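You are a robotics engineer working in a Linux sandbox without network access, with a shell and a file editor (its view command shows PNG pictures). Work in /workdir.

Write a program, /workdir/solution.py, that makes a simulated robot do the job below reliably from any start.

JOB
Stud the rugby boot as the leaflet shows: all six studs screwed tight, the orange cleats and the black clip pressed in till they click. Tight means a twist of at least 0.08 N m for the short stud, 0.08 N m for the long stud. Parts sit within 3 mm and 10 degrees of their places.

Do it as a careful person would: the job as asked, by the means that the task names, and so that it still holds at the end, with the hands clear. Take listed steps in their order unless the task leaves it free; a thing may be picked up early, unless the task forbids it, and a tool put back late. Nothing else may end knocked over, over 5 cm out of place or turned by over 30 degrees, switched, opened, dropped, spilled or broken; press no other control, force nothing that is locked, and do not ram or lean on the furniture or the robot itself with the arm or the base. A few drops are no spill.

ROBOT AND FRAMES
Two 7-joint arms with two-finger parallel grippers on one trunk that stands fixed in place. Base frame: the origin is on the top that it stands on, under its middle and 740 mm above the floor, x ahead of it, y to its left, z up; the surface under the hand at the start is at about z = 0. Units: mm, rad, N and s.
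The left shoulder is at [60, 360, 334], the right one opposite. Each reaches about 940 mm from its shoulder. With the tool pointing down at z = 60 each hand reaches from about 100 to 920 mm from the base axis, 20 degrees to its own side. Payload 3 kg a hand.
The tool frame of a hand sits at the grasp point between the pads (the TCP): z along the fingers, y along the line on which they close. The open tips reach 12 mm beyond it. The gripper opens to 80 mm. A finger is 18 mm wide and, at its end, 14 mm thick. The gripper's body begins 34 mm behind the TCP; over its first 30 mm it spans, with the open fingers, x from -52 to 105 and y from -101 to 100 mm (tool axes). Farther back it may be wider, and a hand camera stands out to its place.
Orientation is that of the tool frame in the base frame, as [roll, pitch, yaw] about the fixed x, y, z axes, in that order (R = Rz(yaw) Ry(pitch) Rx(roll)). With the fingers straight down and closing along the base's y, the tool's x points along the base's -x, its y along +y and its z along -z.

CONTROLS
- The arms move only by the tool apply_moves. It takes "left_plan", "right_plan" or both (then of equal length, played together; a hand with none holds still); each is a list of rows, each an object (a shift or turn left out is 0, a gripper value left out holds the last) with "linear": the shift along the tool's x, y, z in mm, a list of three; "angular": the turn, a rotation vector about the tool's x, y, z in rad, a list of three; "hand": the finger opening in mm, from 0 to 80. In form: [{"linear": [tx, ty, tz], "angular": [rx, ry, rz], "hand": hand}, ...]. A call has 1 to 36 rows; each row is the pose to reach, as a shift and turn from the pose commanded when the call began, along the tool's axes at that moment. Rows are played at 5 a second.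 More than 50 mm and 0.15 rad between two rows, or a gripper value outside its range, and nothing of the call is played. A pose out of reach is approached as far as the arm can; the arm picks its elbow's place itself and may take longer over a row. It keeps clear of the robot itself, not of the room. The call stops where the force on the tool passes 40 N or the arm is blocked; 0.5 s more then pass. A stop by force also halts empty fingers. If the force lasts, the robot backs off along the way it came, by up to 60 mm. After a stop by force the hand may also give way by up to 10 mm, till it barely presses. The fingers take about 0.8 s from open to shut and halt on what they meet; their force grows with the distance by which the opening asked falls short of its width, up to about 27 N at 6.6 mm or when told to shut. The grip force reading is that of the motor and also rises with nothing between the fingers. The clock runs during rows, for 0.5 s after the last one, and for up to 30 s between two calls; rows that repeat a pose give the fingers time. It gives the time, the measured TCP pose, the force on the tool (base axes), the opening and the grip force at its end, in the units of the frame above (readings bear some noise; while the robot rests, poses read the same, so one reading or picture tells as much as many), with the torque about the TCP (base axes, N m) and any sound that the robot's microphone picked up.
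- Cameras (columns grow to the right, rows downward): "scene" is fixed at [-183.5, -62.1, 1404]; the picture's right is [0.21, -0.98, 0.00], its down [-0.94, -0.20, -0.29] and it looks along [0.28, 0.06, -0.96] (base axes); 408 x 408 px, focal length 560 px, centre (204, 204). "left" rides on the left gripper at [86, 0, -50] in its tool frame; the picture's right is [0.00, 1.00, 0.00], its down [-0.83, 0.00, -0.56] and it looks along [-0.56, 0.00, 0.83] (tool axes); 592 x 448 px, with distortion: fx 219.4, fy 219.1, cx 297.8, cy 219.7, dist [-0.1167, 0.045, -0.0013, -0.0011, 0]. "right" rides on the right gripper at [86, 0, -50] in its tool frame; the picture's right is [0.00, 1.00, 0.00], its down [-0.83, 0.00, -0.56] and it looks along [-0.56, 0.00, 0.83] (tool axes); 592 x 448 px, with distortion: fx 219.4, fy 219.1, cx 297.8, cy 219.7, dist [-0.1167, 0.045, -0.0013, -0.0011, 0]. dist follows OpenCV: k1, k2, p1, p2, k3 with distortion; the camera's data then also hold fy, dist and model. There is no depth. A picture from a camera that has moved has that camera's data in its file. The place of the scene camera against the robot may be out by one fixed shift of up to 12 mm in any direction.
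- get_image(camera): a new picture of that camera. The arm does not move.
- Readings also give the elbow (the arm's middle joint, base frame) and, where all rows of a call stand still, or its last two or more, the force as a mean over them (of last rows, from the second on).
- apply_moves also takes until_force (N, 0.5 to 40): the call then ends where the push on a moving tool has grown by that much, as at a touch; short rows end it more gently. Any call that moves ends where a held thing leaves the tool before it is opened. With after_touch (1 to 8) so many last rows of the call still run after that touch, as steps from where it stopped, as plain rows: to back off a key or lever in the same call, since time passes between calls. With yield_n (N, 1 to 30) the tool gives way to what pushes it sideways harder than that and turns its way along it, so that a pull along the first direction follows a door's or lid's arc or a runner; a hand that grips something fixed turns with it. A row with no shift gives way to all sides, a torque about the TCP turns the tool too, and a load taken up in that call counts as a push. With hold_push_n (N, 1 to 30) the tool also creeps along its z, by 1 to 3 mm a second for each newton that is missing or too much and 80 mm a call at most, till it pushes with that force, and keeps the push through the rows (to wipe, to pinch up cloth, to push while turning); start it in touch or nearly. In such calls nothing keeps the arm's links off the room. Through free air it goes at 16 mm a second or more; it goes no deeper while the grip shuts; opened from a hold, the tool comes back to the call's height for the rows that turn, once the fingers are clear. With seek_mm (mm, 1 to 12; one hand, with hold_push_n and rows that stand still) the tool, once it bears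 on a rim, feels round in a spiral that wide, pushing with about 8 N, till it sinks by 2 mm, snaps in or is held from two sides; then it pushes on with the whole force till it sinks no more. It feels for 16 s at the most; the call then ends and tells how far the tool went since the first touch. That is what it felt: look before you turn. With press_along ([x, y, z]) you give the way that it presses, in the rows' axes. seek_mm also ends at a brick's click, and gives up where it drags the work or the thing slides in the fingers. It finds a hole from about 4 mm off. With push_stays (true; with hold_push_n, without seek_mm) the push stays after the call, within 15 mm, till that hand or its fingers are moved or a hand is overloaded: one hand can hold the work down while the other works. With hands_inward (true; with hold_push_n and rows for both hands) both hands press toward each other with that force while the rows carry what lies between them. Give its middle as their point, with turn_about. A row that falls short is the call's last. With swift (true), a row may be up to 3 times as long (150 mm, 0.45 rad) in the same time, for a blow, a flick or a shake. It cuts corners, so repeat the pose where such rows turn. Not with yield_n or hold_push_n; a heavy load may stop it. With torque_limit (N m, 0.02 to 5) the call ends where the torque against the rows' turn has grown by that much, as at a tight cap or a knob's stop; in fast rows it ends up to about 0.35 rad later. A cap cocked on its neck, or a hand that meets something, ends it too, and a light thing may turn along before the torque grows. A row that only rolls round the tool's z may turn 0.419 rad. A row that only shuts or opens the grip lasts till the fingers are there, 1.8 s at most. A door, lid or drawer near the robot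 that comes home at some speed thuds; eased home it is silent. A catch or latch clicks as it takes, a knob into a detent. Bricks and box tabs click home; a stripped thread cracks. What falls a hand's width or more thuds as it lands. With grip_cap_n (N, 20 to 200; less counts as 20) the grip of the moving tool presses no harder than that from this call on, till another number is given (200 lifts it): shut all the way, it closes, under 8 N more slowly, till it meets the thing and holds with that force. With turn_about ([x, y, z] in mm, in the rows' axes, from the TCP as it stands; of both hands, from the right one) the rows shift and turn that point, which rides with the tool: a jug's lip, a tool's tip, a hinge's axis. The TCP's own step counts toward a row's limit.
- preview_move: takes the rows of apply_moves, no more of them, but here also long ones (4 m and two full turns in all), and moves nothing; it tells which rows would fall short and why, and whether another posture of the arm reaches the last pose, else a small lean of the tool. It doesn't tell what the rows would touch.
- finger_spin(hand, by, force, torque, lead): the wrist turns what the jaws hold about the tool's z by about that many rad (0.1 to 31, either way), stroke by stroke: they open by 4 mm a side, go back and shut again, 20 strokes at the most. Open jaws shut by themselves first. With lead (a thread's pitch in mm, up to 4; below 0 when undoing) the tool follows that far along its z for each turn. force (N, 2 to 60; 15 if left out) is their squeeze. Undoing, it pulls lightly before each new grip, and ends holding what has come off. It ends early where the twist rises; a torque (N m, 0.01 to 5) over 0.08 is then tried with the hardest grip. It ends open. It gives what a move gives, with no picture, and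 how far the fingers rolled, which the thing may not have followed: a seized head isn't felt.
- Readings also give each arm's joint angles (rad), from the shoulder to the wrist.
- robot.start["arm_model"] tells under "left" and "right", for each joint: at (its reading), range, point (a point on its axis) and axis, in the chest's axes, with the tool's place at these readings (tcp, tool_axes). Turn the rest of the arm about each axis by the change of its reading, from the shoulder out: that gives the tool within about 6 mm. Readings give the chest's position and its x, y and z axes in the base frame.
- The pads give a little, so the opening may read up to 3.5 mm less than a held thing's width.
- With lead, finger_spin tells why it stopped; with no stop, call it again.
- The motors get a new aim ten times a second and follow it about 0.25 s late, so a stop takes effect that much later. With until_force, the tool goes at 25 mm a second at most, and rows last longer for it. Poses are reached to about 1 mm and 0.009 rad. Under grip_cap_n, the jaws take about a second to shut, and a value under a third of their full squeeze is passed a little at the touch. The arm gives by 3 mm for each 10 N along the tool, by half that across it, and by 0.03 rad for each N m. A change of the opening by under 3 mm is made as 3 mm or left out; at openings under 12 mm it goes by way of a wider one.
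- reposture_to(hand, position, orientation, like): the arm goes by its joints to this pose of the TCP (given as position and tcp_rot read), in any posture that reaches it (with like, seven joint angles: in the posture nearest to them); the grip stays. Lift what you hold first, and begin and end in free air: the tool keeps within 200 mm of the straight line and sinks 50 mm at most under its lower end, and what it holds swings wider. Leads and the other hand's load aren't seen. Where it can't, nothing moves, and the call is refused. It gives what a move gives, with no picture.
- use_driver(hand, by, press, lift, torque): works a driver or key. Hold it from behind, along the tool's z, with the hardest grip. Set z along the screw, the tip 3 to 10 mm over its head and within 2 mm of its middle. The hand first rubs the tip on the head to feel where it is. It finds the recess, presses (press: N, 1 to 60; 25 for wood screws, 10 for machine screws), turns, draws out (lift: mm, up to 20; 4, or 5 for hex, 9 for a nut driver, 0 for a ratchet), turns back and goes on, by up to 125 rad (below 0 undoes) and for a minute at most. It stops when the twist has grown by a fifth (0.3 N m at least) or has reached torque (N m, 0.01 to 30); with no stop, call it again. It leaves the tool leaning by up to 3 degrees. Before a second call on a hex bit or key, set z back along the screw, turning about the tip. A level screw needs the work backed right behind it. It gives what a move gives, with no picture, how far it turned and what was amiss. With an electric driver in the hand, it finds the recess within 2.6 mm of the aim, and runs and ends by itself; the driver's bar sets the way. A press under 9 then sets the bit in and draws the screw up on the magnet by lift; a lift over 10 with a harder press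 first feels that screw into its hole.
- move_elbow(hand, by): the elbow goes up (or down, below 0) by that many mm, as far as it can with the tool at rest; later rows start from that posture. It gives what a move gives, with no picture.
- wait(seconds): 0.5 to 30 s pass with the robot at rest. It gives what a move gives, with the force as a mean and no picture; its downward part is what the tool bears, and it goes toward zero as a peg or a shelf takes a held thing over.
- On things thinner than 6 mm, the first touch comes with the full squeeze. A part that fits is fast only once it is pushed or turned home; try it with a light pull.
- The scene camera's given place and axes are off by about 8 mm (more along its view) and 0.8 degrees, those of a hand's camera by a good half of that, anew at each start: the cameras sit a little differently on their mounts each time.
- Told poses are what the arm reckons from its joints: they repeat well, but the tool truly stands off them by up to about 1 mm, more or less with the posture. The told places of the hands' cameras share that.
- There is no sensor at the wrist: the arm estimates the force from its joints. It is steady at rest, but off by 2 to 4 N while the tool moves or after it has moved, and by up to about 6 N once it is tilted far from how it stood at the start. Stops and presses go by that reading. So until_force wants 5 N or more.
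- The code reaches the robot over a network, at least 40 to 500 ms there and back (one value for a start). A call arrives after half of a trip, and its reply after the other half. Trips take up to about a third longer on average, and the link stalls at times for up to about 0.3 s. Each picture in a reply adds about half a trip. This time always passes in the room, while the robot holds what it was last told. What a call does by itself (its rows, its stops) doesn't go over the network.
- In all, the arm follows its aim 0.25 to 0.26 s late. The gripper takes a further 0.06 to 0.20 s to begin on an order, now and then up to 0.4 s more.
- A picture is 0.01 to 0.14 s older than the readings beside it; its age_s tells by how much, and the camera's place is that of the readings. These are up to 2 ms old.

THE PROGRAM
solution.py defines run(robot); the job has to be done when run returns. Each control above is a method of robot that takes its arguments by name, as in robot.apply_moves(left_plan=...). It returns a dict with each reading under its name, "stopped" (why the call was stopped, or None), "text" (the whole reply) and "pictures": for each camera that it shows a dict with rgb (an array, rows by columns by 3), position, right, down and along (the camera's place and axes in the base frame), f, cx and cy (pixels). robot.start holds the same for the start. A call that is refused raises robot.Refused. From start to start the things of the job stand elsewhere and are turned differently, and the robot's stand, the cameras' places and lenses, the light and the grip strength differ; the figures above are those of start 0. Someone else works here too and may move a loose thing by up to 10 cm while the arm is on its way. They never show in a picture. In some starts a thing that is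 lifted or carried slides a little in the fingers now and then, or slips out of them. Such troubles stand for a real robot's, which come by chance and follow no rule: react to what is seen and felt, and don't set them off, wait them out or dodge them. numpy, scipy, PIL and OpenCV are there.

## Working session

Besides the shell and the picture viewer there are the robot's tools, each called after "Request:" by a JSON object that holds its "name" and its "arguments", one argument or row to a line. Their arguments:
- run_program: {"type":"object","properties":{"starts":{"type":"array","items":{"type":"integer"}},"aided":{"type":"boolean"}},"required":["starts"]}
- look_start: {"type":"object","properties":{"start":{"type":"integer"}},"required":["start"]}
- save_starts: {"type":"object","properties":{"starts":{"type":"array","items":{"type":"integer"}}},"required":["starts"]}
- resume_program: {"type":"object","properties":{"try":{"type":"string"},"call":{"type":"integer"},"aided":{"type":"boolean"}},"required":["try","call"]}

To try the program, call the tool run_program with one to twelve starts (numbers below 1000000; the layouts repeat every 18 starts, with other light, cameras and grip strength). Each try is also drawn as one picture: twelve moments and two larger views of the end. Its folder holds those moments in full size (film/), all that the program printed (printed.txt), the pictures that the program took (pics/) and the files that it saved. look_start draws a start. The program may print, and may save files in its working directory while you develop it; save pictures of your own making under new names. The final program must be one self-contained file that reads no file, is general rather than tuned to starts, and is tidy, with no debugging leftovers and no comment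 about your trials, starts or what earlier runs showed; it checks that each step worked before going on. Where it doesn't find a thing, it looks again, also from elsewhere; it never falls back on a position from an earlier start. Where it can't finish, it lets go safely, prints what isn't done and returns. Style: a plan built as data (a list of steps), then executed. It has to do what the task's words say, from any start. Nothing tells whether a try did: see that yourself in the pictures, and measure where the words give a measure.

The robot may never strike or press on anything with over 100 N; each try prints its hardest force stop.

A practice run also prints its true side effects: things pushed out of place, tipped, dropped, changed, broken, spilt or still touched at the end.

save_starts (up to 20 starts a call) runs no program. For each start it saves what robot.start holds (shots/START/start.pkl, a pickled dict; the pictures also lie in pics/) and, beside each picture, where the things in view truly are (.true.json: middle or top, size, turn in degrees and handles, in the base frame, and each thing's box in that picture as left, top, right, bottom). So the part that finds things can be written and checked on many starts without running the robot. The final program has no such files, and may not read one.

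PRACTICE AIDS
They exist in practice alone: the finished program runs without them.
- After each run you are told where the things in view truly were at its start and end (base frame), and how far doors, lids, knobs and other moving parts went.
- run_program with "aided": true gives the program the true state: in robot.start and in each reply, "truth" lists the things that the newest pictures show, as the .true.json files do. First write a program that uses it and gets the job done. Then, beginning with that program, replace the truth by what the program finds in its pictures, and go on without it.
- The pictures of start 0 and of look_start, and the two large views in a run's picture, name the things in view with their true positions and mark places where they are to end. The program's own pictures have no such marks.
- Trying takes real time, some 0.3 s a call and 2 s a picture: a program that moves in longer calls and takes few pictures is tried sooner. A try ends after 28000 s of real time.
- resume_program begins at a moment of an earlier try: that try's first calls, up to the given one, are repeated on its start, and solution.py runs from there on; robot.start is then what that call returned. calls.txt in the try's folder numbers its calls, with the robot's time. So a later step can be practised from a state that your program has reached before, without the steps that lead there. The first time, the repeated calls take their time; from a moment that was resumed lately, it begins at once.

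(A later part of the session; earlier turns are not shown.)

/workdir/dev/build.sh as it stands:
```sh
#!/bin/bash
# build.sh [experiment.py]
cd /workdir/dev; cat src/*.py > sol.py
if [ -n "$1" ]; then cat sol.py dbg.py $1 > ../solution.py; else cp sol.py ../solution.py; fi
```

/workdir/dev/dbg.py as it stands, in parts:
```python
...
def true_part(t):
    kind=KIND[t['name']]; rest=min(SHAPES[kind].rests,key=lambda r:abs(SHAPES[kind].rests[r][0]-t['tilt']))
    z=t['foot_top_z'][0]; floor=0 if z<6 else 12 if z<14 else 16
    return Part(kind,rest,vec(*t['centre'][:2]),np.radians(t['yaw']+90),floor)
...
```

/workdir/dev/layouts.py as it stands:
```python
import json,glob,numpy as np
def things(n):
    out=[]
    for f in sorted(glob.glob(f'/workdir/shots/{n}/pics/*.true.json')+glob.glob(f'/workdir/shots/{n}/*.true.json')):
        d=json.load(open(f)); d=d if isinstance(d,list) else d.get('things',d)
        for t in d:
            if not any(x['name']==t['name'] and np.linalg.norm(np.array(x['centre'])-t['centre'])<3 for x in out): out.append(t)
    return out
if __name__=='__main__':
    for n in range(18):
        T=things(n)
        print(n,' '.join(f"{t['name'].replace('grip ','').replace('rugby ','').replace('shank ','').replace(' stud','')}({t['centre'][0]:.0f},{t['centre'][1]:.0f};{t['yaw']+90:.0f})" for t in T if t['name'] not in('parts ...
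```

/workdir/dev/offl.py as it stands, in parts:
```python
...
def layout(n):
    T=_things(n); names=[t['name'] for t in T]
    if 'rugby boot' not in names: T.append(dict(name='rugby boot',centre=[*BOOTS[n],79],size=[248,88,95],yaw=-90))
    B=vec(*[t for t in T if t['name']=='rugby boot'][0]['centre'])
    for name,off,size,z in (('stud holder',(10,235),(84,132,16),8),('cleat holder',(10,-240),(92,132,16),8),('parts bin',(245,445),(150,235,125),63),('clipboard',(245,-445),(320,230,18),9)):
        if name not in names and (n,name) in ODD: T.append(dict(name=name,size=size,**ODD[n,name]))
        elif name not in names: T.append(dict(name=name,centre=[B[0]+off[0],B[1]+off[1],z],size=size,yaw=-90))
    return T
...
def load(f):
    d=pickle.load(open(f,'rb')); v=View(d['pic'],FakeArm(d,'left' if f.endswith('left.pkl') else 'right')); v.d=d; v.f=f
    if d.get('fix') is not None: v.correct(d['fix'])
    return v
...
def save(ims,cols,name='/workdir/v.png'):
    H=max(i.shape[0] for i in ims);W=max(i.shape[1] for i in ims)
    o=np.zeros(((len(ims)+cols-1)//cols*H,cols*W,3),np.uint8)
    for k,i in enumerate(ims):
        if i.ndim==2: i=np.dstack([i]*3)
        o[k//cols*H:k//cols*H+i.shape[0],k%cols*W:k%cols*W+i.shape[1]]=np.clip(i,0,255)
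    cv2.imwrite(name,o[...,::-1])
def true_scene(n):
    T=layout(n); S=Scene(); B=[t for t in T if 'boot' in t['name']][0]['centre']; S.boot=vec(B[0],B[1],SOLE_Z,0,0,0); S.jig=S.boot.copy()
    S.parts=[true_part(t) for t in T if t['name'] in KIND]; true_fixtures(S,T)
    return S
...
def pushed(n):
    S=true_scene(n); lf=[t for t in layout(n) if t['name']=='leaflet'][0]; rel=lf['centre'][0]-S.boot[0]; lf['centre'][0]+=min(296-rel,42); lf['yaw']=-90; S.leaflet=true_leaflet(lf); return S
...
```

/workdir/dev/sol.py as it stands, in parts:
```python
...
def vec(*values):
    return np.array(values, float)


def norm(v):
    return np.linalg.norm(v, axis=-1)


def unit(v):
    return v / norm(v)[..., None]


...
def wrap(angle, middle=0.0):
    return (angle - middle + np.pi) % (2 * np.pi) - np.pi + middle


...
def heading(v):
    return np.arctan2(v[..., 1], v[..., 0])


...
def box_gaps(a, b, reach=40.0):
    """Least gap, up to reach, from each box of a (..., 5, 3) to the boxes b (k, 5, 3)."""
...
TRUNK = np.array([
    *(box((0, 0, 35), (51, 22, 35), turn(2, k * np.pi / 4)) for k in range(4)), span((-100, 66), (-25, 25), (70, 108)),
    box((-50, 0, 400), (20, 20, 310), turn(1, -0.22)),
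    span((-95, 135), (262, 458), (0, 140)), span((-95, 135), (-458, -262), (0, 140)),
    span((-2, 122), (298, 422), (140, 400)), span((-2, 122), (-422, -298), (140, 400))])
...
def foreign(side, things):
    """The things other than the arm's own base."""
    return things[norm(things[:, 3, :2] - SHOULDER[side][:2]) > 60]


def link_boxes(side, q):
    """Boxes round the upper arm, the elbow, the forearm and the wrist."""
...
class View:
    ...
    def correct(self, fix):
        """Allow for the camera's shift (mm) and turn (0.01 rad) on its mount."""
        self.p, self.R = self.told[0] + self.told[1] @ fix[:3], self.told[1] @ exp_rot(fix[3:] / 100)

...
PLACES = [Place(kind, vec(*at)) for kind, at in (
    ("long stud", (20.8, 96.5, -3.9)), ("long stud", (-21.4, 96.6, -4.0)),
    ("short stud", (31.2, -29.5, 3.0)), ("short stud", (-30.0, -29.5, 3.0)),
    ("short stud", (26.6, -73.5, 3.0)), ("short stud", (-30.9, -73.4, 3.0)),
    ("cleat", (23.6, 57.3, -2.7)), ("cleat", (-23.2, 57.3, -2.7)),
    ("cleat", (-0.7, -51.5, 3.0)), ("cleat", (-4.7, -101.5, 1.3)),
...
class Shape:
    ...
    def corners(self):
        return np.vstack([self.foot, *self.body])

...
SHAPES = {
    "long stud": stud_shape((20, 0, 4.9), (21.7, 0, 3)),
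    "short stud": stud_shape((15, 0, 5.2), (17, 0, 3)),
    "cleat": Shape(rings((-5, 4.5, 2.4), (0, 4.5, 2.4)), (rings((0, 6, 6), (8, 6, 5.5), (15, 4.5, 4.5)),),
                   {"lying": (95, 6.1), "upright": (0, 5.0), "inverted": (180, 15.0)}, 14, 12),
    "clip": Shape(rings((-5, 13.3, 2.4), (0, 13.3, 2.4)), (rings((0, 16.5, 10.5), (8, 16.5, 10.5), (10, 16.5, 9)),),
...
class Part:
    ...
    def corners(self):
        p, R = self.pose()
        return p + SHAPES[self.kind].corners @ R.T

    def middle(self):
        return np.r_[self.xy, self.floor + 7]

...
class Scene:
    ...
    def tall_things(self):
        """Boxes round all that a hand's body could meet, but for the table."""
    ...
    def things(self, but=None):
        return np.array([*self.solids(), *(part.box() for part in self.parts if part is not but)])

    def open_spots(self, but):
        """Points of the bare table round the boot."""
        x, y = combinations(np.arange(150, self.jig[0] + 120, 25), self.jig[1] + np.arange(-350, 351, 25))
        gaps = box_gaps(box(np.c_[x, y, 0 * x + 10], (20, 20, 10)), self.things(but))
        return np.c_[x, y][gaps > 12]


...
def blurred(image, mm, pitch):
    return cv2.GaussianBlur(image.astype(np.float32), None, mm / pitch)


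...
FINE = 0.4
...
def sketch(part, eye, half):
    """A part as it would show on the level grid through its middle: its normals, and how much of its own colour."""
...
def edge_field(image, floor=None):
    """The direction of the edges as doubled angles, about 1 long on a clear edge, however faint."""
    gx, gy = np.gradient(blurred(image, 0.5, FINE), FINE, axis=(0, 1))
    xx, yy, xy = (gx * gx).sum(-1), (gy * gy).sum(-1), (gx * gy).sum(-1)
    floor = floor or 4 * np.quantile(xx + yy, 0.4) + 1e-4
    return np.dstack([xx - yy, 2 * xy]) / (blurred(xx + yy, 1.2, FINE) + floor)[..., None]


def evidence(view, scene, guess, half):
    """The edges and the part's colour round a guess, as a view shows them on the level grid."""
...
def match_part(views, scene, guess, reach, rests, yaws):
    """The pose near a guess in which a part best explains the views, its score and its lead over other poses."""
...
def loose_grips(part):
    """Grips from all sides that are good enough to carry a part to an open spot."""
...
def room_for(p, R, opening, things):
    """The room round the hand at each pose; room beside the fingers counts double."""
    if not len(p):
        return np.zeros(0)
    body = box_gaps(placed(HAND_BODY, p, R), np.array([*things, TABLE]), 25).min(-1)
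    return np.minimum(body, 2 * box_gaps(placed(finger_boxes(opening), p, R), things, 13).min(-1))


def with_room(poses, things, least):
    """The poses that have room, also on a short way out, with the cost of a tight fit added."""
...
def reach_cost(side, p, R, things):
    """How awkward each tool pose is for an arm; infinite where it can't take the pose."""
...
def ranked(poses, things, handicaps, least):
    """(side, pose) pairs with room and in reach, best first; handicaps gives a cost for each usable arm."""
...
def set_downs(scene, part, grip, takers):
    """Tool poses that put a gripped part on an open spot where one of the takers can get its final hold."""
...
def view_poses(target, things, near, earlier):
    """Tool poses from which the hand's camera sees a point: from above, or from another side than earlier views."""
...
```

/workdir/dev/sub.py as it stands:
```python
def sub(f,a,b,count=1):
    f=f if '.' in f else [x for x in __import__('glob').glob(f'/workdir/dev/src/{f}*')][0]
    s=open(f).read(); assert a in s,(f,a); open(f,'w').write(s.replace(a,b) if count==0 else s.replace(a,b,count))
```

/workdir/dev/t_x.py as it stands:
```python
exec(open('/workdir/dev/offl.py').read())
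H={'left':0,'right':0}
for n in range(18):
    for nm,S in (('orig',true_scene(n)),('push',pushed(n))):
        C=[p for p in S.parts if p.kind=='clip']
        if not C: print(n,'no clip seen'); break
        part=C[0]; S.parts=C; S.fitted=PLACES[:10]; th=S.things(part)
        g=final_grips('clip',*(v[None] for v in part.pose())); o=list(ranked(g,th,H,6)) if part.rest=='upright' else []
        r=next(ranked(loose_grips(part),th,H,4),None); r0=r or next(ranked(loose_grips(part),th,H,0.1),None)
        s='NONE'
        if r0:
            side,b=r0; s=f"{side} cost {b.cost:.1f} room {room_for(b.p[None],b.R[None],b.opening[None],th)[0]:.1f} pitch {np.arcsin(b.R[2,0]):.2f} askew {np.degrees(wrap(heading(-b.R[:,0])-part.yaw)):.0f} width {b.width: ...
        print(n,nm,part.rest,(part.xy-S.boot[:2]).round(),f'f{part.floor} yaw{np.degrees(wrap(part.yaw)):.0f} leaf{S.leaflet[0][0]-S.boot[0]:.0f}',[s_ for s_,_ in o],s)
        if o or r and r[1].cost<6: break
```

View /workdir/v.png

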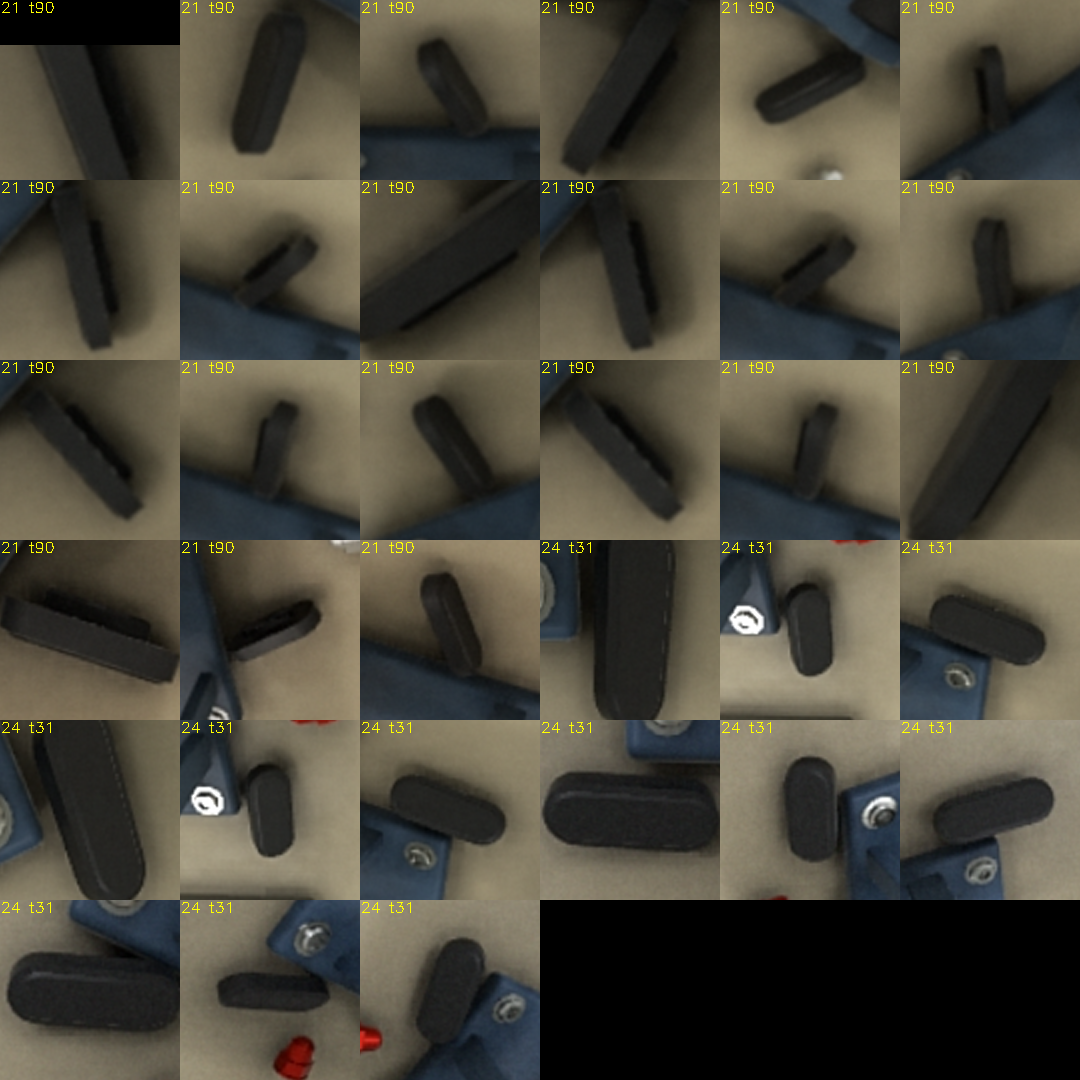

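```bash
cd /workdir/dev; cat > t_clip2.py <<'E'
exec(open('/workdir/dev/offl.py').read())
cv2.setNumThreads(1)
from multiprocessing import Pool
FIX=pickle.load(open('fix023.pkl','rb')); G=pickle.load(open('clipset.pkl','rb'))
RARE_REST=1.0
exec(sys.argv[1] if len(sys.argv)>1 else '')
def one(g):
    n,t,F=g; W=[load(f) for f in F]
    for v in W: v.correct(FIX[n,v.side])
    S=true_scene(n%18); p=true_part(t); out=[]; ims=[]
    for rest in SHAPES['clip'].rests:
        q,s,l=match_part(W,S,p,8,[rest],p.yaw+np.radians([-10,5,170,185])); out.append((rest,s,q))
    best=max(out,key=lambda o:o[1]); tr=[o for o in out if o[0]==p.rest][0]
    if t['tilt']>5:
      for v in W:
        e=evidence(v,S,tr[2],42); im=np.dstack([e[...,2]*255]*3); sk=sketch(tr[2],v.p,42)[...,3]; im[...,0]=np.where(ndimage.binary_dilation(sk>0)&~(sk>0),255,im[...,0]*0.6); ims.append(im)
    return f"{n} true {p.rest:8s}"+' '.join(f"{r[:3]} {s:.2f}" for r,s,q in out)+f" margin {tr[1]-max(o[1] for o in out if o is not tr):.2f} d{(tr[2].xy-p.xy).round(1)} dy{np.degrees(wrap(tr[2].yaw-p.yaw)):.0f}",ims
with Pool(2) as P: Rs=P.map(one,G)
for s,_ in Rs: print(s)
save(sum((i for _,i in Rs),[])[:30],6)
E
time python t_clip2.py
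```

```text
21 true upright upr 6.67 lea 5.83 lyi 5.01 margin 0.84 d[0.  0.8] dy0
21 true upright upr 6.83 lea 5.93 lyi 5.05 margin 0.90 d[-0.4  0. ] dy0
21 true upright upr 6.77 lea 6.07 lyi 4.97 margin 0.69 d[-0.4 -0.4] dy-180
21 true lying   upr 4.22 lea 4.47 lyi 4.52 margin 0.05 d[-1.2 -0.4] dy180
21 true lying   upr 3.87 lea 4.07 lyi 3.98 margin -0.09 d[-0.8  0.4] dy180
21 true lying   upr 4.18 lea 4.25 lyi 3.93 margin -0.32 d[-0.4  0. ] dy-180
21 true lying   upr 3.92 lea 4.08 lyi 4.16 margin 0.08 d[-0.4  0.4] dy-180
21 true lying   upr 4.30 lea 4.33 lyi 4.45 margin 0.12 d[-0.8 -0.4] dy180
21 true lying   upr 4.49 lea 4.47 lyi 4.22 margin -0.27 d[-1.2  0. ] dy-180
21 true lying   upr 4.46 lea 4.42 lyi 4.56 margin 0.10 d[0.4 0.4] dy180
22 true upright upr 6.69 lea 6.06 lyi 4.79 margin 0.63 d[0.  0.4] dy0
22 true upright upr 7.23 lea 6.25 lyi 5.07 margin 0.97 d[0. 0.] dy0
23 true upright upr 7.14 lea 6.67 lyi 5.09 margin 0.47 d[-0.4  0. ] dy-180
24 true leaning upr 6.11 lea 6.35 lyi 4.69 margin 0.24 d[0.8 0.4] dy-0
24 true leaning upr 6.21 lea 6.47 lyi 4.81 margin 0.26 d[0.8 0. ] dy-0
24 true leaning upr 6.78 lea 7.02 lyi 5.27 margin 0.24 d[0.8 0.8] dy0
24 true leaning upr 5.30 lea 5.78 lyi 4.21 margin 0.48 d[0.4 1.6] dy0
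26 true upright upr 6.72 lea 6.50 lyi 4.68 margin 0.21 d[-0.4 -0.4] dy-180
27 true upright upr 5.74 lea 5.49 lyi 4.04 margin 0.26 d[0.8 0. ] dy0
27 true upright upr 6.18 lea 5.83 lyi 4.29 margin 0.34 d[0.4 0.8] dy0
28 true upright upr 7.34 lea 6.56 lyi 5.34 margin 0.79 d[0.4 0.4] dy180
29 true upright upr 7.01 lea 6.38 lyi 4.76 margin 0.63 d[-0.4 -0.4] dy-180
34 true upright upr 6.36 lea 6.12 lyi 4.52 margin 0.24 d[0.  0.8] dy180
38 true upright upr 6.73 lea 6.57 lyi 5.05 margin 0.16 d[ 1.2 -0.8] dy180
real	1m39.082s
user	3m9.464s
sys	0m3.947s
```

View /workdir/v.png

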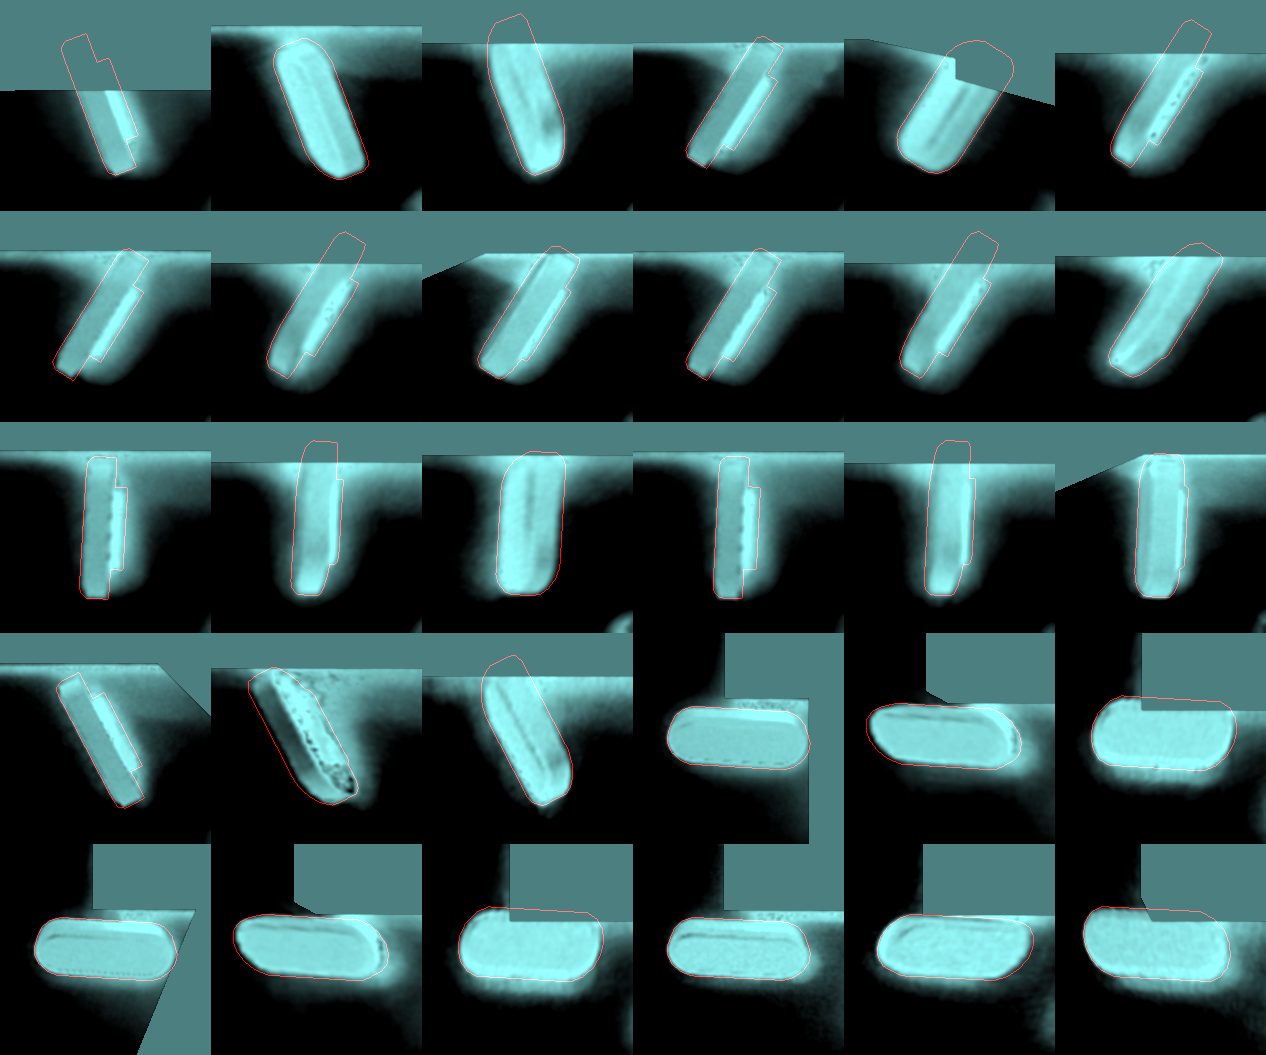

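```bash
cd /workdir/dev; cat > t_clip3.py <<'E'
exec(open('/workdir/dev/offl.py').read())
cv2.setNumThreads(1)
from multiprocessing import Pool
FIX=pickle.load(open('fix023.pkl','rb')); G=pickle.load(open('clipset.pkl','rb'))
_lk=likeness
def variant(k):
    def lk(kind,colour):
        r,g,b=np.moveaxis(colour,-1,0); grey=(r+g+b)/3+1e-6; neutral=(b-r)/grey/0.3; dark=(1-grey)/0.7
        return [_lk(kind,colour),np.minimum(dark,neutral),np.minimum(dark,0.25+neutral),(np.minimum(dark,1)+np.clip(neutral,-1,1.0))/2*np.clip(dark*2,0,1)][k]
    return lk
def one(g):
    global likeness
    n,t,F=g; W=[load(f) for f in F]
    for v in W: v.correct(FIX[n,v.side])
    S=true_scene(n%18); p=true_part(t); half=42; reach=6; res={}
    EV=[]
    for k in range(4):
        likeness=variant(k); EV.append([evidence(v,S,p,half+reach) for v in W])
    ims=[EV[k][0][...,2]*255 for k in range(4)]
    for rest in SHAPES['clip'].rests:
        for yaw in p.yaw+np.radians([-1.5,1.5,178.5,181.5]):
            q=replace(p,rest=rest,yaw=yaw); ed=[]; co=[]
            for i,v in enumerate(W):
                image=sketch(q,v.p,half); edges,fill=edge_field(image*vec(1,1,1,.5),.05),blurred(image[...,3],.6,FINE)
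                ed.append(cv2.matchTemplate(np.ascontiguousarray(EV[0][i][...,:2]),(edges/norm(edges).sum()**.5/30).astype(np.float32),cv2.TM_CCORR))
                co.append([cv2.matchTemplate(np.ascontiguousarray(EV[k][i][...,2]),fill/2000,cv2.TM_CCORR)-(fill*fill).sum()/4000 for k in range(4)])
            for k in range(4):
                for w in (0,.5,1,3):
                    m=[e+w*c[k] for e,c in zip(ed,co)]; s=((m[0]+sum(ndimage.maximum_filter(o,3) for o in m[1:]))/3).max()
                    res[k,w,rest]=max(res.get((k,w,rest),-9),s)
    return p.rest,res,ims
with Pool(2) as P: Rs=P.map(one,G)
for k in range(4):
    for w in (0,.5,1,3):
        if k and not w: continue
        s=f'var{k} w{w} '
        for rest in SHAPES['clip'].rests:
            m=[(r[k,w,rest]-max(r[k,w,o] for o in SHAPES['clip'].rests if o!=rest))/r[k,w,rest] for t,r,_ in Rs if t==rest]; sc=[r[k,w,rest] for t,r,_ in Rs if t==rest]
            s+=f"| {rest[:3]} min {min(m):.3f} med {np.median(m):.3f} score {min(sc):.2f}-{max(sc):.2f} "
        print(s)
save(sum((i for _,_,i in Rs[1::3]),[]),8)
E
time python t_clip3.py
```

```text
var0 w0 | upr min 0.064 med 0.221 score 1.77-2.70 | lea min 0.109 med 0.119 score 1.46-1.87 | lyi min -0.016 med 0.121 score 1.14-1.57 
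var0 w0.5 | upr min 0.045 med 0.176 score 2.58-3.41 | lea min 0.079 med 0.085 score 2.16-2.72 | lyi min 0.002 med 0.089 score 1.61-2.06 
var0 w1 | upr min 0.038 med 0.144 score 3.25-4.12 | lea min 0.061 med 0.067 score 2.86-3.56 | lyi min -0.025 med 0.055 score 2.08-2.54 
var0 w3 | upr min 0.026 med 0.089 score 5.68-7.24 | lea min 0.034 med 0.039 score 5.66-6.95 | lyi min -0.080 med 0.008 score 3.86-4.50 
var1 w0.5 | upr min 0.051 med 0.179 score 2.27-3.33 | lea min 0.084 med 0.094 score 1.89-2.44 | lyi min 0.078 med 0.233 score 1.25-1.72 
var1 w1 | upr min 0.043 med 0.149 score 2.76-3.95 | lea min 0.068 med 0.075 score 2.33-3.00 | lyi min 0.110 med 0.311 score 1.40-1.88 
var1 w3 | upr min 0.027 med 0.068 score 4.75-6.47 | lea min 0.035 med 0.041 score 4.07-5.27 | lyi min 0.188 med 0.448 score 1.99-2.92 
var2 w0.5 | upr min 0.047 med 0.178 score 2.46-3.35 | lea min 0.078 med 0.087 score 2.09-2.65 | lyi min 0.027 med 0.144 score 1.48-1.84 
var2 w1 | upr min 0.037 med 0.146 score 3.14-4.00 | lea min 0.061 med 0.069 score 2.72-3.43 | lyi min 0.050 med 0.201 score 1.85-2.11 
var2 w3 | upr min 0.021 med 0.077 score 5.52-6.73 | lea min 0.033 med 0.036 score 5.24-6.55 | lyi min 0.060 med 0.236 score 3.18-3.71 
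var3 w0.5 | upr min 0.047 med 0.172 score 2.48-3.51 | lea min 0.079 med 0.086 score 2.09-2.66 | lyi min 0.040 med 0.124 score 1.52-2.01 
var3 w1 | upr min 0.038 med 0.140 score 3.19-4.31 | lea min 0.061 med 0.067 score 2.73-3.44 | lyi min 0.041 med 0.128 score 1.93-2.45 
var3 w3 | upr min 0.026 med 0.083 score 6.06-7.54 | lea min 0.034 med 0.038 score 5.28-6.57 | lyi min 0.046 med 0.132 score 3.58-4.22 
real	1m24.030s
user	2m39.860s
sys	0m3.948s
```

View /workdir/v.png

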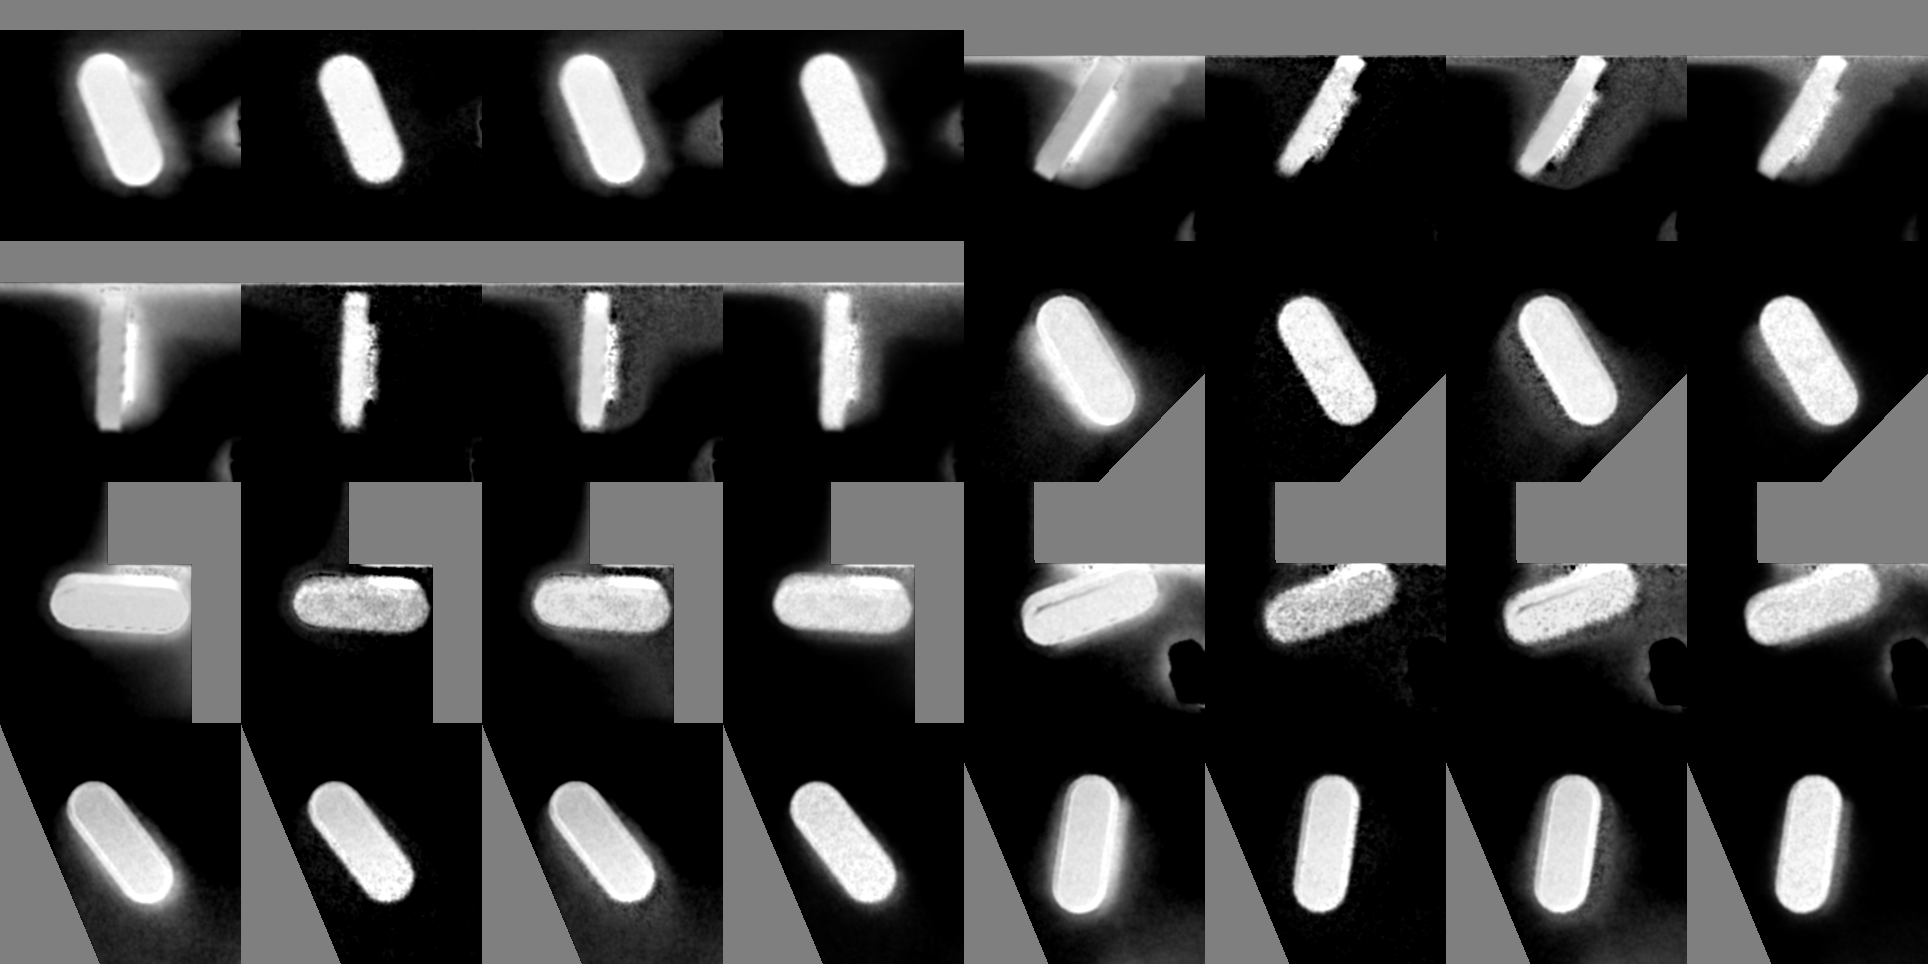

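```bash
cd /workdir/dev; cat sub.py; python - <<'E'
from sub import sub
sub('62','''"clip": np.minimum((1 - grey) / 0.7, 1 + 0.6 * neutral) * (b > r - 0.1),''','''"clip": np.minimum((1 - grey) / 0.7, 1.2 * neutral),''')
sub('63','RARE_REST = 0.96','RARE_REST = 0.98')
sub('63','"cleat": 3.0, "clip": 3.0}','"cleat": 3.0, "clip": 1.0}')
sub('75','"clip": 3.5}','"clip": 1.1}')
sub('50','''"lying": (90, 10.5)}, 5, 21)}''','''"lying": (90, 10.5), "inverted": (180, 10.0)}, 5, 21)}''')
sub('50','''    return np.vstack([np.stack([r * x + h * np.sign(x), r * y, z + 0 * x], 1) for z, h, r in levels])''',
'''    ends = [np.stack([r * x + h * np.sign(x), r * y, z + 0 * x], 1) for z, h, r in levels]
    sides = [(u * h, s * r, z) for z, h, r in levels if h for s in (1, -1) for u in np.linspace(-0.75, 0.75, 7)]
    return np.vstack([*ends, np.reshape(sides, (-1, 3))])''')
sub('65','''    across = R[:, :, 1] @ corners.T
''','''    level = unit(R[:, :, 0] * vec(1, 1, 0))
    across = R[:, :, 1] @ (corners - part.middle()).T * (np.abs(level @ (corners - part.middle()).T) < 11)
''')
sub('65','shift[:, None] * unit(R[:, :, 0] * vec(1, 1, 0))','shift[:, None] * level')
sub('65','''    slant = norm(np.cross(unit(near - far), R[:, :, 1]))
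    cost = (4 * slant + 2 * np.abs(pitch) + 0.2 * np.abs(shift) + awkward + 0.3 * np.maximum(4 - cover, 0) ** 2
''','''    slant = norm(np.cross(unit(near - far), R[:, :, 1])) + np.abs(np.sin(2 * askew)) ** 3 * DIAGONAL_COST.get(part.kind, 0)
    cost = (4 * slant + 2 * np.abs(pitch) + 0.2 * np.abs(shift) + awkward + 0.3 * np.maximum(4 - cover, 0) ** 2
''')
sub('65','PITCHES = np.r_','DIAGONAL_COST = {"cleat": 0.7, "clip": 2.0}\nPITCHES = np.r_')
sub('65','''    links = box_gaps(link_boxes(side, q[:, 0]), foreign(side, things)).min(-1)
    return np.where((room > 0) & (links > 0), 8 * np.maximum(0.3 - room, 0) + 0.5 * np.abs(q[:, 0, 2]), np.inf)''',
'''    links = link_boxes(side, q[:, 0])
    cost = 8 * np.maximum(0.3 - room, 0) + 0.5 * np.abs(q[:, 0, 2]) + (50 - box_gaps(links, foreign(side, TRUNK), 50).min(-1)) / 8
    return np.where((room > 0) & (box_gaps(links, foreign(side, things), 1).min(-1) > 0), cost, np.inf)''')
E
./build.sh; python t_x.py
```

```text
def sub(f,a,b,count=1):
    f=f if '.' in f else [x for x in __import__('glob').glob(f'/workdir/dev/src/{f}*')][0]
    s=open(f).read(); assert a in s,(f,a); open(f,'w').write(s.replace(a,b) if count==0 else s.replace(a,b,count))
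0 orig upright [-206. -141.] f0 yaw-119 leaf167 [] left cost 8.7 room 8.5 pitch 0.77 askew 165 width 53 spare 13
0 push upright [-206. -141.] f0 yaw-119 leaf198 [] left cost 8.7 room 8.5 pitch 0.77 askew 165 width 53 spare 13
1 orig upright [105.  60.] f0 yaw-7 leaf163 [] left cost 11.6 room 4.1 pitch 0.14 askew -165 width 53 spare 13
1 push upright [105.  60.] f0 yaw-7 leaf198 [] right cost 3.9 room 15.5 pitch -0.00 askew -173 width 54 spare 13
2 orig upright [108. 105.] f0 yaw-83 leaf169 [] left cost 4.0 room 10.2 pitch 0.14 askew -90 width 21 spare 13
3 orig upright [116. -49.] f0 yaw-68 leaf169 [] right cost 18.4 room 4.1 pitch 0.14 askew -112 width 29 spare 44
3 push upright [116. -49.] f0 yaw-68 leaf198 [] right cost 4.3 room 8.6 pitch -0.07 askew -90 width 21 spare 13
4 orig upright [-119.  -36.] f0 yaw120 leaf165 [] right cost 3.0 room 20.4 pitch 0.56 askew 90 width 21 spare 13
5 orig upright [-235. -298.] f0 yaw-42 leaf146 ['left'] right cost 3.3 room 18.7 pitch 0.63 askew 90 width 21 spare 13
6 orig leaning [  60. -123.] f0 yaw177 leaf169 [] right cost 28.0 room 2.5 pitch -0.50 askew -30 width 51 spare 13
6 push leaning [  60. -123.] f0 yaw177 leaf198 [] right cost 10.6 room 5.1 pitch -0.42 askew 7 width 55 spare 13
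7 orig upright [-198. -275.] f0 yaw-102 leaf151 ['left', 'left'] left cost 2.1 room 25.0 pitch -0.28 askew -90 width 21 spare 13
8 orig upright [  70. -391.] f0 yaw102 leaf169 ['right', 'right'] right cost 2.3 room 21.9 pitch 0.28 askew -90 width 21 spare 13
9 orig upright [-127.  -14.] f0 yaw74 leaf169 [] left cost 4.2 room 11.4 pitch 0.07 askew -90 width 21 spare 13
10 orig upright [-175.  -26.] f0 yaw141 leaf169 ['right', 'right'] right cost 1.5 room 25.0 pitch -0.00 askew -90 width 21 spare 13
11 orig upright [-203. -105.] f0 yaw67 leaf169 ['right', 'left'] left cost 2.6 room 23.9 pitch 0.49 askew -90 width 21 spare 13
12 orig leaning [-134. -133.] f0 yaw-24 leaf161 [] left cost 2.8 room 25.0 pitch 0.14 askew -180 width 54 spare 13
13 orig upright [133.  18.] f0 yaw-27 leaf169 [] left cost 24.1 room 1.0 pitch 0.21 askew 15 width 53 spare 13
13 push upright [133.  18.] f0 yaw-27 leaf198 [] left cost 4.9 room 12.7 pitch 0.28 askew 7 width 54 spare 13
14 orig upright [ -99. -140.] f0 yaw-98 leaf169 [] left cost 2.2 room 21.1 pitch -0.21 askew 90 width 21 spare 13
15 orig upright [99. 27.] f0 yaw-127 leaf166 [] left cost 33.7 room 0.9 pitch 0.07 askew -52 width 39 spare 13
15 push upright [99. 27.] f0 yaw-127 leaf198 [] left cost 9.7 room 6.5 pitch 0.56 askew 97 width 24 spare 13
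16 orig upright [-160.  -76.] f0 yaw-99 leaf162 ['left', 'right'] left cost 1.7 room 24.0 pitch 0.07 askew 90 width 21 spare 13
17 orig upright [  95. -187.] f0 yaw49 leaf150 [] left cost 6.9 room 9.8 pitch 0.49 askew -173 width 54 spare 13
17 push upright [  95. -187.] f0 yaw49 leaf192 [] left cost 6.9 room 10.1 pitch 0.35 askew -165 width 53 spare 13
```

```bash
cd /workdir/dev; cat > t_grip.py <<'E'
exec(open('/workdir/dev/offl.py').read())
from multiprocessing import Pool
H={'left':0,'right':0}
def one(n):
    S=pushed(n); s=''; t0=time.time(); order=list(SHAPES)
    for part in sorted(S.parts,key=lambda p:order.index(p.kind)):
        k=order.index(part.kind); S.fitted=[p for p in PLACES if order.index(p.kind)<=k]
        th=replace(S,parts=[p for p in S.parts if order.index(p.kind)>=k]).things(part)
        r=next(ranked(loose_grips(part),th,H,4),None) or next(ranked(loose_grips(part),th,H,0.1),None)
        if not r: s+=f'\n    NONE {part.kind} {part.rest} {part.xy} yaw {np.degrees(part.yaw):.0f} floor {part.floor} boot={S.boot[:2]}'; continue
        side,b=r; sd=next(ranked(set_downs(S,part,b,H),th,{side:0},4),None); v=next(ranked(view_poses(part.middle(),S.tall_things(),b.R,[]),th,H,10),None)
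        rc=reach_cost(side,b.p[None],b.R[None],th)[0]
        if b.cost+rc>10 or sd is None or v is None:
            s+=f"\n    {part.kind} {part.rest} {part.xy} {part.xy-S.boot[:2]} {side} cost {b.cost:.1f}+{rc:.1f} room {room_for(b.p[None],b.R[None],b.opening[None],th)[0]:.1f} pitch {np.arcsin(b.R[2,0]):.2f} askew {np.degrees(wrap(heading(-b.R[:,0])-part.yaw)):.0f} spare {b.opening-b.width:.0f}"
            s+=f" | down {sd and round(sd[1].cost,1)} | view {v and round(v[1].cost,1)}"
    return f'{n} {time.time()-t0:.0f}s {len(S.parts)} {s}'
with Pool(2) as P:
    for s in P.imap(one,eval(sys.argv[1])): print(s,flush=True)
E
OMP_NUM_THREADS=1 OPENBLAS_NUM_THREADS=1 python t_grip.py "range(18)"
```

```text
0 19s 11 
    short stud lying [185. -90.] [-71. -40.] right cost 11.0+7.4 room 4.6 pitch -0.50 askew 38 spare 13 | down 7.5 | view 4.7
    cleat lying [120.  50.] [-136.  100.] left cost 7.8+2.4 room 11.0 pitch -0.00 askew -45 spare 13 | down 5.2 | view 5.0
    clip upright [  50. -191.] [-206. -141.] left cost 8.7+2.3 room 8.5 pitch 0.77 askew 165 spare 13 | down 12.4 | view 5.1
1 13s 10 
    cleat lying [ 210. -184.] [-96. -84.] left cost 9.1+0.9 room 5.8 pitch -0.14 askew -150 spare 13 | down 3.7 | view 4.7
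2 25s 11 
    short stud lying [330. 101.] [-26. 151.] right cost 9.8+0.3 room 7.6 pitch 0.42 askew -150 spare 44 | down 3.2 | view 3.8
    cleat lying [284. -55.] [-72.  -5.] left cost 16.0+1.3 room 6.8 pitch 0.77 askew 67 spare 44 | down 5.1 | view 4.0
3 20s 11 
4 18s 11 
5 29s 11 
    short stud lying [356. 304.] [  0. 154.] left cost 13.1+0.7 room 4.3 pitch -0.38 askew -90 spare 44 | down 4.6 | view 4.3
6 16s 11 
    clip leaning [416. -73.] [  60. -123.] right cost 10.6+0.1 room 5.1 pitch -0.42 askew 7 spare 13 | down 4.0 | view 4.1
7 25s 11 
    cleat lying [314. 226.] [-42.  76.] right cost 42.0+4.9 room 0.5 pitch -0.66 askew 38 spare 13 | down 4.6 | view 4.2
    cleat lying [438. 104.] [ 82. -46.] left cost 10.8+0.1 room 6.2 pitch -0.28 askew 105 spare 13 | down 3.9 | view 4.3
8 12s 11 
9 13s 11 
10 26s 11 
11 23s 11 
12 27s 11 
    cleat lying [284.  26.] [-72. -24.] right cost 17.1+2.3 room 5.4 pitch -0.42 askew 67 spare 44 | down 4.8 | view 4.6
13 24s 11 
14 23s 11 
    cleat lying [299. -21.] [-57.  29.] right cost 15.4+9.0 room 8.0 pitch -0.50 askew 38 spare 13 | down 3.8 | view 8.6
15 25s 11 
    long stud lying [158.   5.] [-98.   5.] left cost 7.4+8.9 room 7.6 pitch -0.21 askew 90 spare 13 | down 11.8 | view 4.9
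    short stud lying [272. 151.] [ 16. 151.] right cost 13.8+0.3 room 3.6 pitch 0.49 askew -15 spare 44 | down 6.8 | view 3.9
    cleat lying [ 323. -157.] [  67. -157.] left cost 6.0+0.2 room 8.5 pitch -0.28 askew 90 spare 13 | down None | view 3.8
16 18s 11 
17 22s 11 
    short stud leaning [427. 194.] [ 71. 194.] left cost 12.6+0.1 room 11.4 pitch -0.21 askew 142 spare 13 | down 3.6 | view 3.6
    cleat lying [270. -26.] [-86. -26.] left cost 8.3+2.1 room 9.1 pitch -0.34 askew 112 spare 13 | down 4.5 | view 4.2
```

```bash
cd /workdir/dev; cat > t2.py <<'E'
exec(open('/workdir/dev/offl.py').read())
H={'left':0,'right':0}
S=pushed(15); part=[p for p in S.parts if norm(p.xy-(323,-157))<3][0]; S.fitted=PLACES[:10]; th=replace(S,parts=[p for p in S.parts if p.kind in('cleat','clip')]).things(part)
side,b=next(ranked(loose_grips(part),th,H,4)); print(side,b)
D=set_downs(S,part,b,H); print(len(D),len(S.open_spots(part)),D.p[:3],np.arcsin(D.R[:3,2,0]))
W=with_room(D,th,4); print(len(W),W.p[:5], np.isfinite(reach_cost('left',W.p,W.R,th)).sum(),np.isfinite(reach_cost('right',W.p,W.R,th)).sum())
print([t for t in layout(7) if 'cleat' in t['name']])
E
python t2.py; ls ../shots/7/pics ../shots/7
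```

```text
left Poses(p=array([ 324.51, -157.68,   16.82]), R=array([[ 0.87, -0.42, -0.25],
       [-0.41, -0.91,  0.12],
       [-0.28,  0.  , -0.96]]), opening=np.float64(33.525268586793786), cost=np.float64(6.003960983290148), back=array([0., 0., 1.]), width=np.float64(20.525268586793786))
41 47 [[ 300.21  323.82   17.5 ]
 [ 375.92 -250.77   17.5 ]
 [ 351.13  149.6    17.5 ]] [-0.28 -0.28 -0.28]
7 [[ 300.21  323.82   17.5 ]
 [ 374.39 -223.96   17.5 ]
 [ 374.08 -224.23   17.5 ]
 [ 274.08  350.77   17.5 ]
 [ 298.87  325.4    17.5 ]] 0 2
[{'name': 'grip cleat', 'centre': [314.0, 226.0, 18.0], 'size': [24.0, 12.0, 20.0], 'yaw': -121.0, 'tilt': 95, 'foot_top_z': [11.0, 26.0], 'box': [121, 104, 136, 119]}, {'name': 'grip cleat', 'centre': [253.0, -85.0, 6.0], 'size': [24.0, 12.0, 20.0], 'yaw': 147.0, 'tilt': 95, 'foot_top_z': [-1.0, 14.0], 'box': [-177, 16, -115, 53]}, {'name': 'grip cleat', 'centre': [403.0, -207.0, 6.0], 'size': [24.0, 12.0, 20.0], 'yaw': 78.0, 'tilt': 95, 'foot_top_z': [-1.0, 14.0], 'box': [-116, 140, -73, 156]}, {'name': 'grip cleat', 'centre': [438.0, 104.0, 6.0], 'size': [24.0, 12.0, 20.0], 'yaw': -16.0, 'tilt': 95, 'foot_top_z': [-1.0, 14.0], 'box': [97, 170, 109, 178]}, {'name': 'cleat holder', 'centre': [np.float64(366.0), np.float64(-90.0), 8], 'size': (92, 132, 16), 'yaw': -90}]
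../shots/7:
pics
start.pkl

../shots/7/pics:
000_left.json
000_left.png
000_left.true.json
000_right.json
000_right.png
000_right.true.json
000_scene.json
000_scene.png
000_scene.true.json
```

Request:
{"name": "look_start", "arguments": {
  "start": 7
}}

```text
time: 0.0
left_position: [352.7, 540.6, 405.6]
left_tcp_rot: [3.141, 0.0, -3.141]
left_contact_force: [0.0, 0.0, 0.0]
left_moment: [0.0, 0.0, 0.0]
left_finger_gap: 80.0
left_finger_force: 0.1
left_joint angles: [-0.536, -0.686, -0.012, 2.515, -0.009, 1.312, -0.543]
left_elbow: [-58.2, 291.0, 631.0]
right_position: [582.0, 25.7, 405.9]
right_tcp_rot: [3.142, 0.0, 3.141]
right_contact_force: [0.0, 0.0, 0.0]
right_moment: [0.0, 0.0, 0.0]
right_finger_gap: 80.0
right_finger_force: 0.0
right_joint angles: [0.602, 0.288, 0.04, 1.497, -0.012, 1.358, 0.642]
right_elbow: [197.1, -262.0, 614.1]
chest position: [0.1, 0.2, 334.1]
chest axes: [[1.0, 0.0, 0.0], [0.0, 1.0, 0.0], [0.0, 0.0, 1.0]]
pictures: runs/029_start7/pics/000_scene.png, runs/029_start7/pics/000_right.png, runs/029_start7/pics/000_left.png
```

```bash
cd /workdir/dev; python -c "
import cv2,numpy as np
a=cv2.imread('../shots/7/pics/000_right.png');b=cv2.imread('../shots/7/pics/000_scene.png');c=cv2.imread('../shots/7/pics/000_left.png')
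import json
for n in ('right','scene','left'):
  d=json.load(open(f'../shots/7/pics/000_{n}.true.json')); d=d if isinstance(d,list) else d.get('things',d)
  print(n,[(t['box']) for t in d if t['centre'][:2]==[314,226]])
cv2.imwrite('../v.png',np.hstack([cv2.resize(b,None,fx=2,fy=2,interpolation=cv2.INTER_CUBIC),cv2.resize(b[84:156,92:164],(816,816),interpolation=cv2.INTER_CUBIC)]))"
```

```text
Traceback (most recent call last):
  File "<string>", line 7, in <module>
    print(n,[(t['box']) for t in d if t['centre'][:2]==[314,226]])
              ~^^^^^^^
KeyError: 'box'
```

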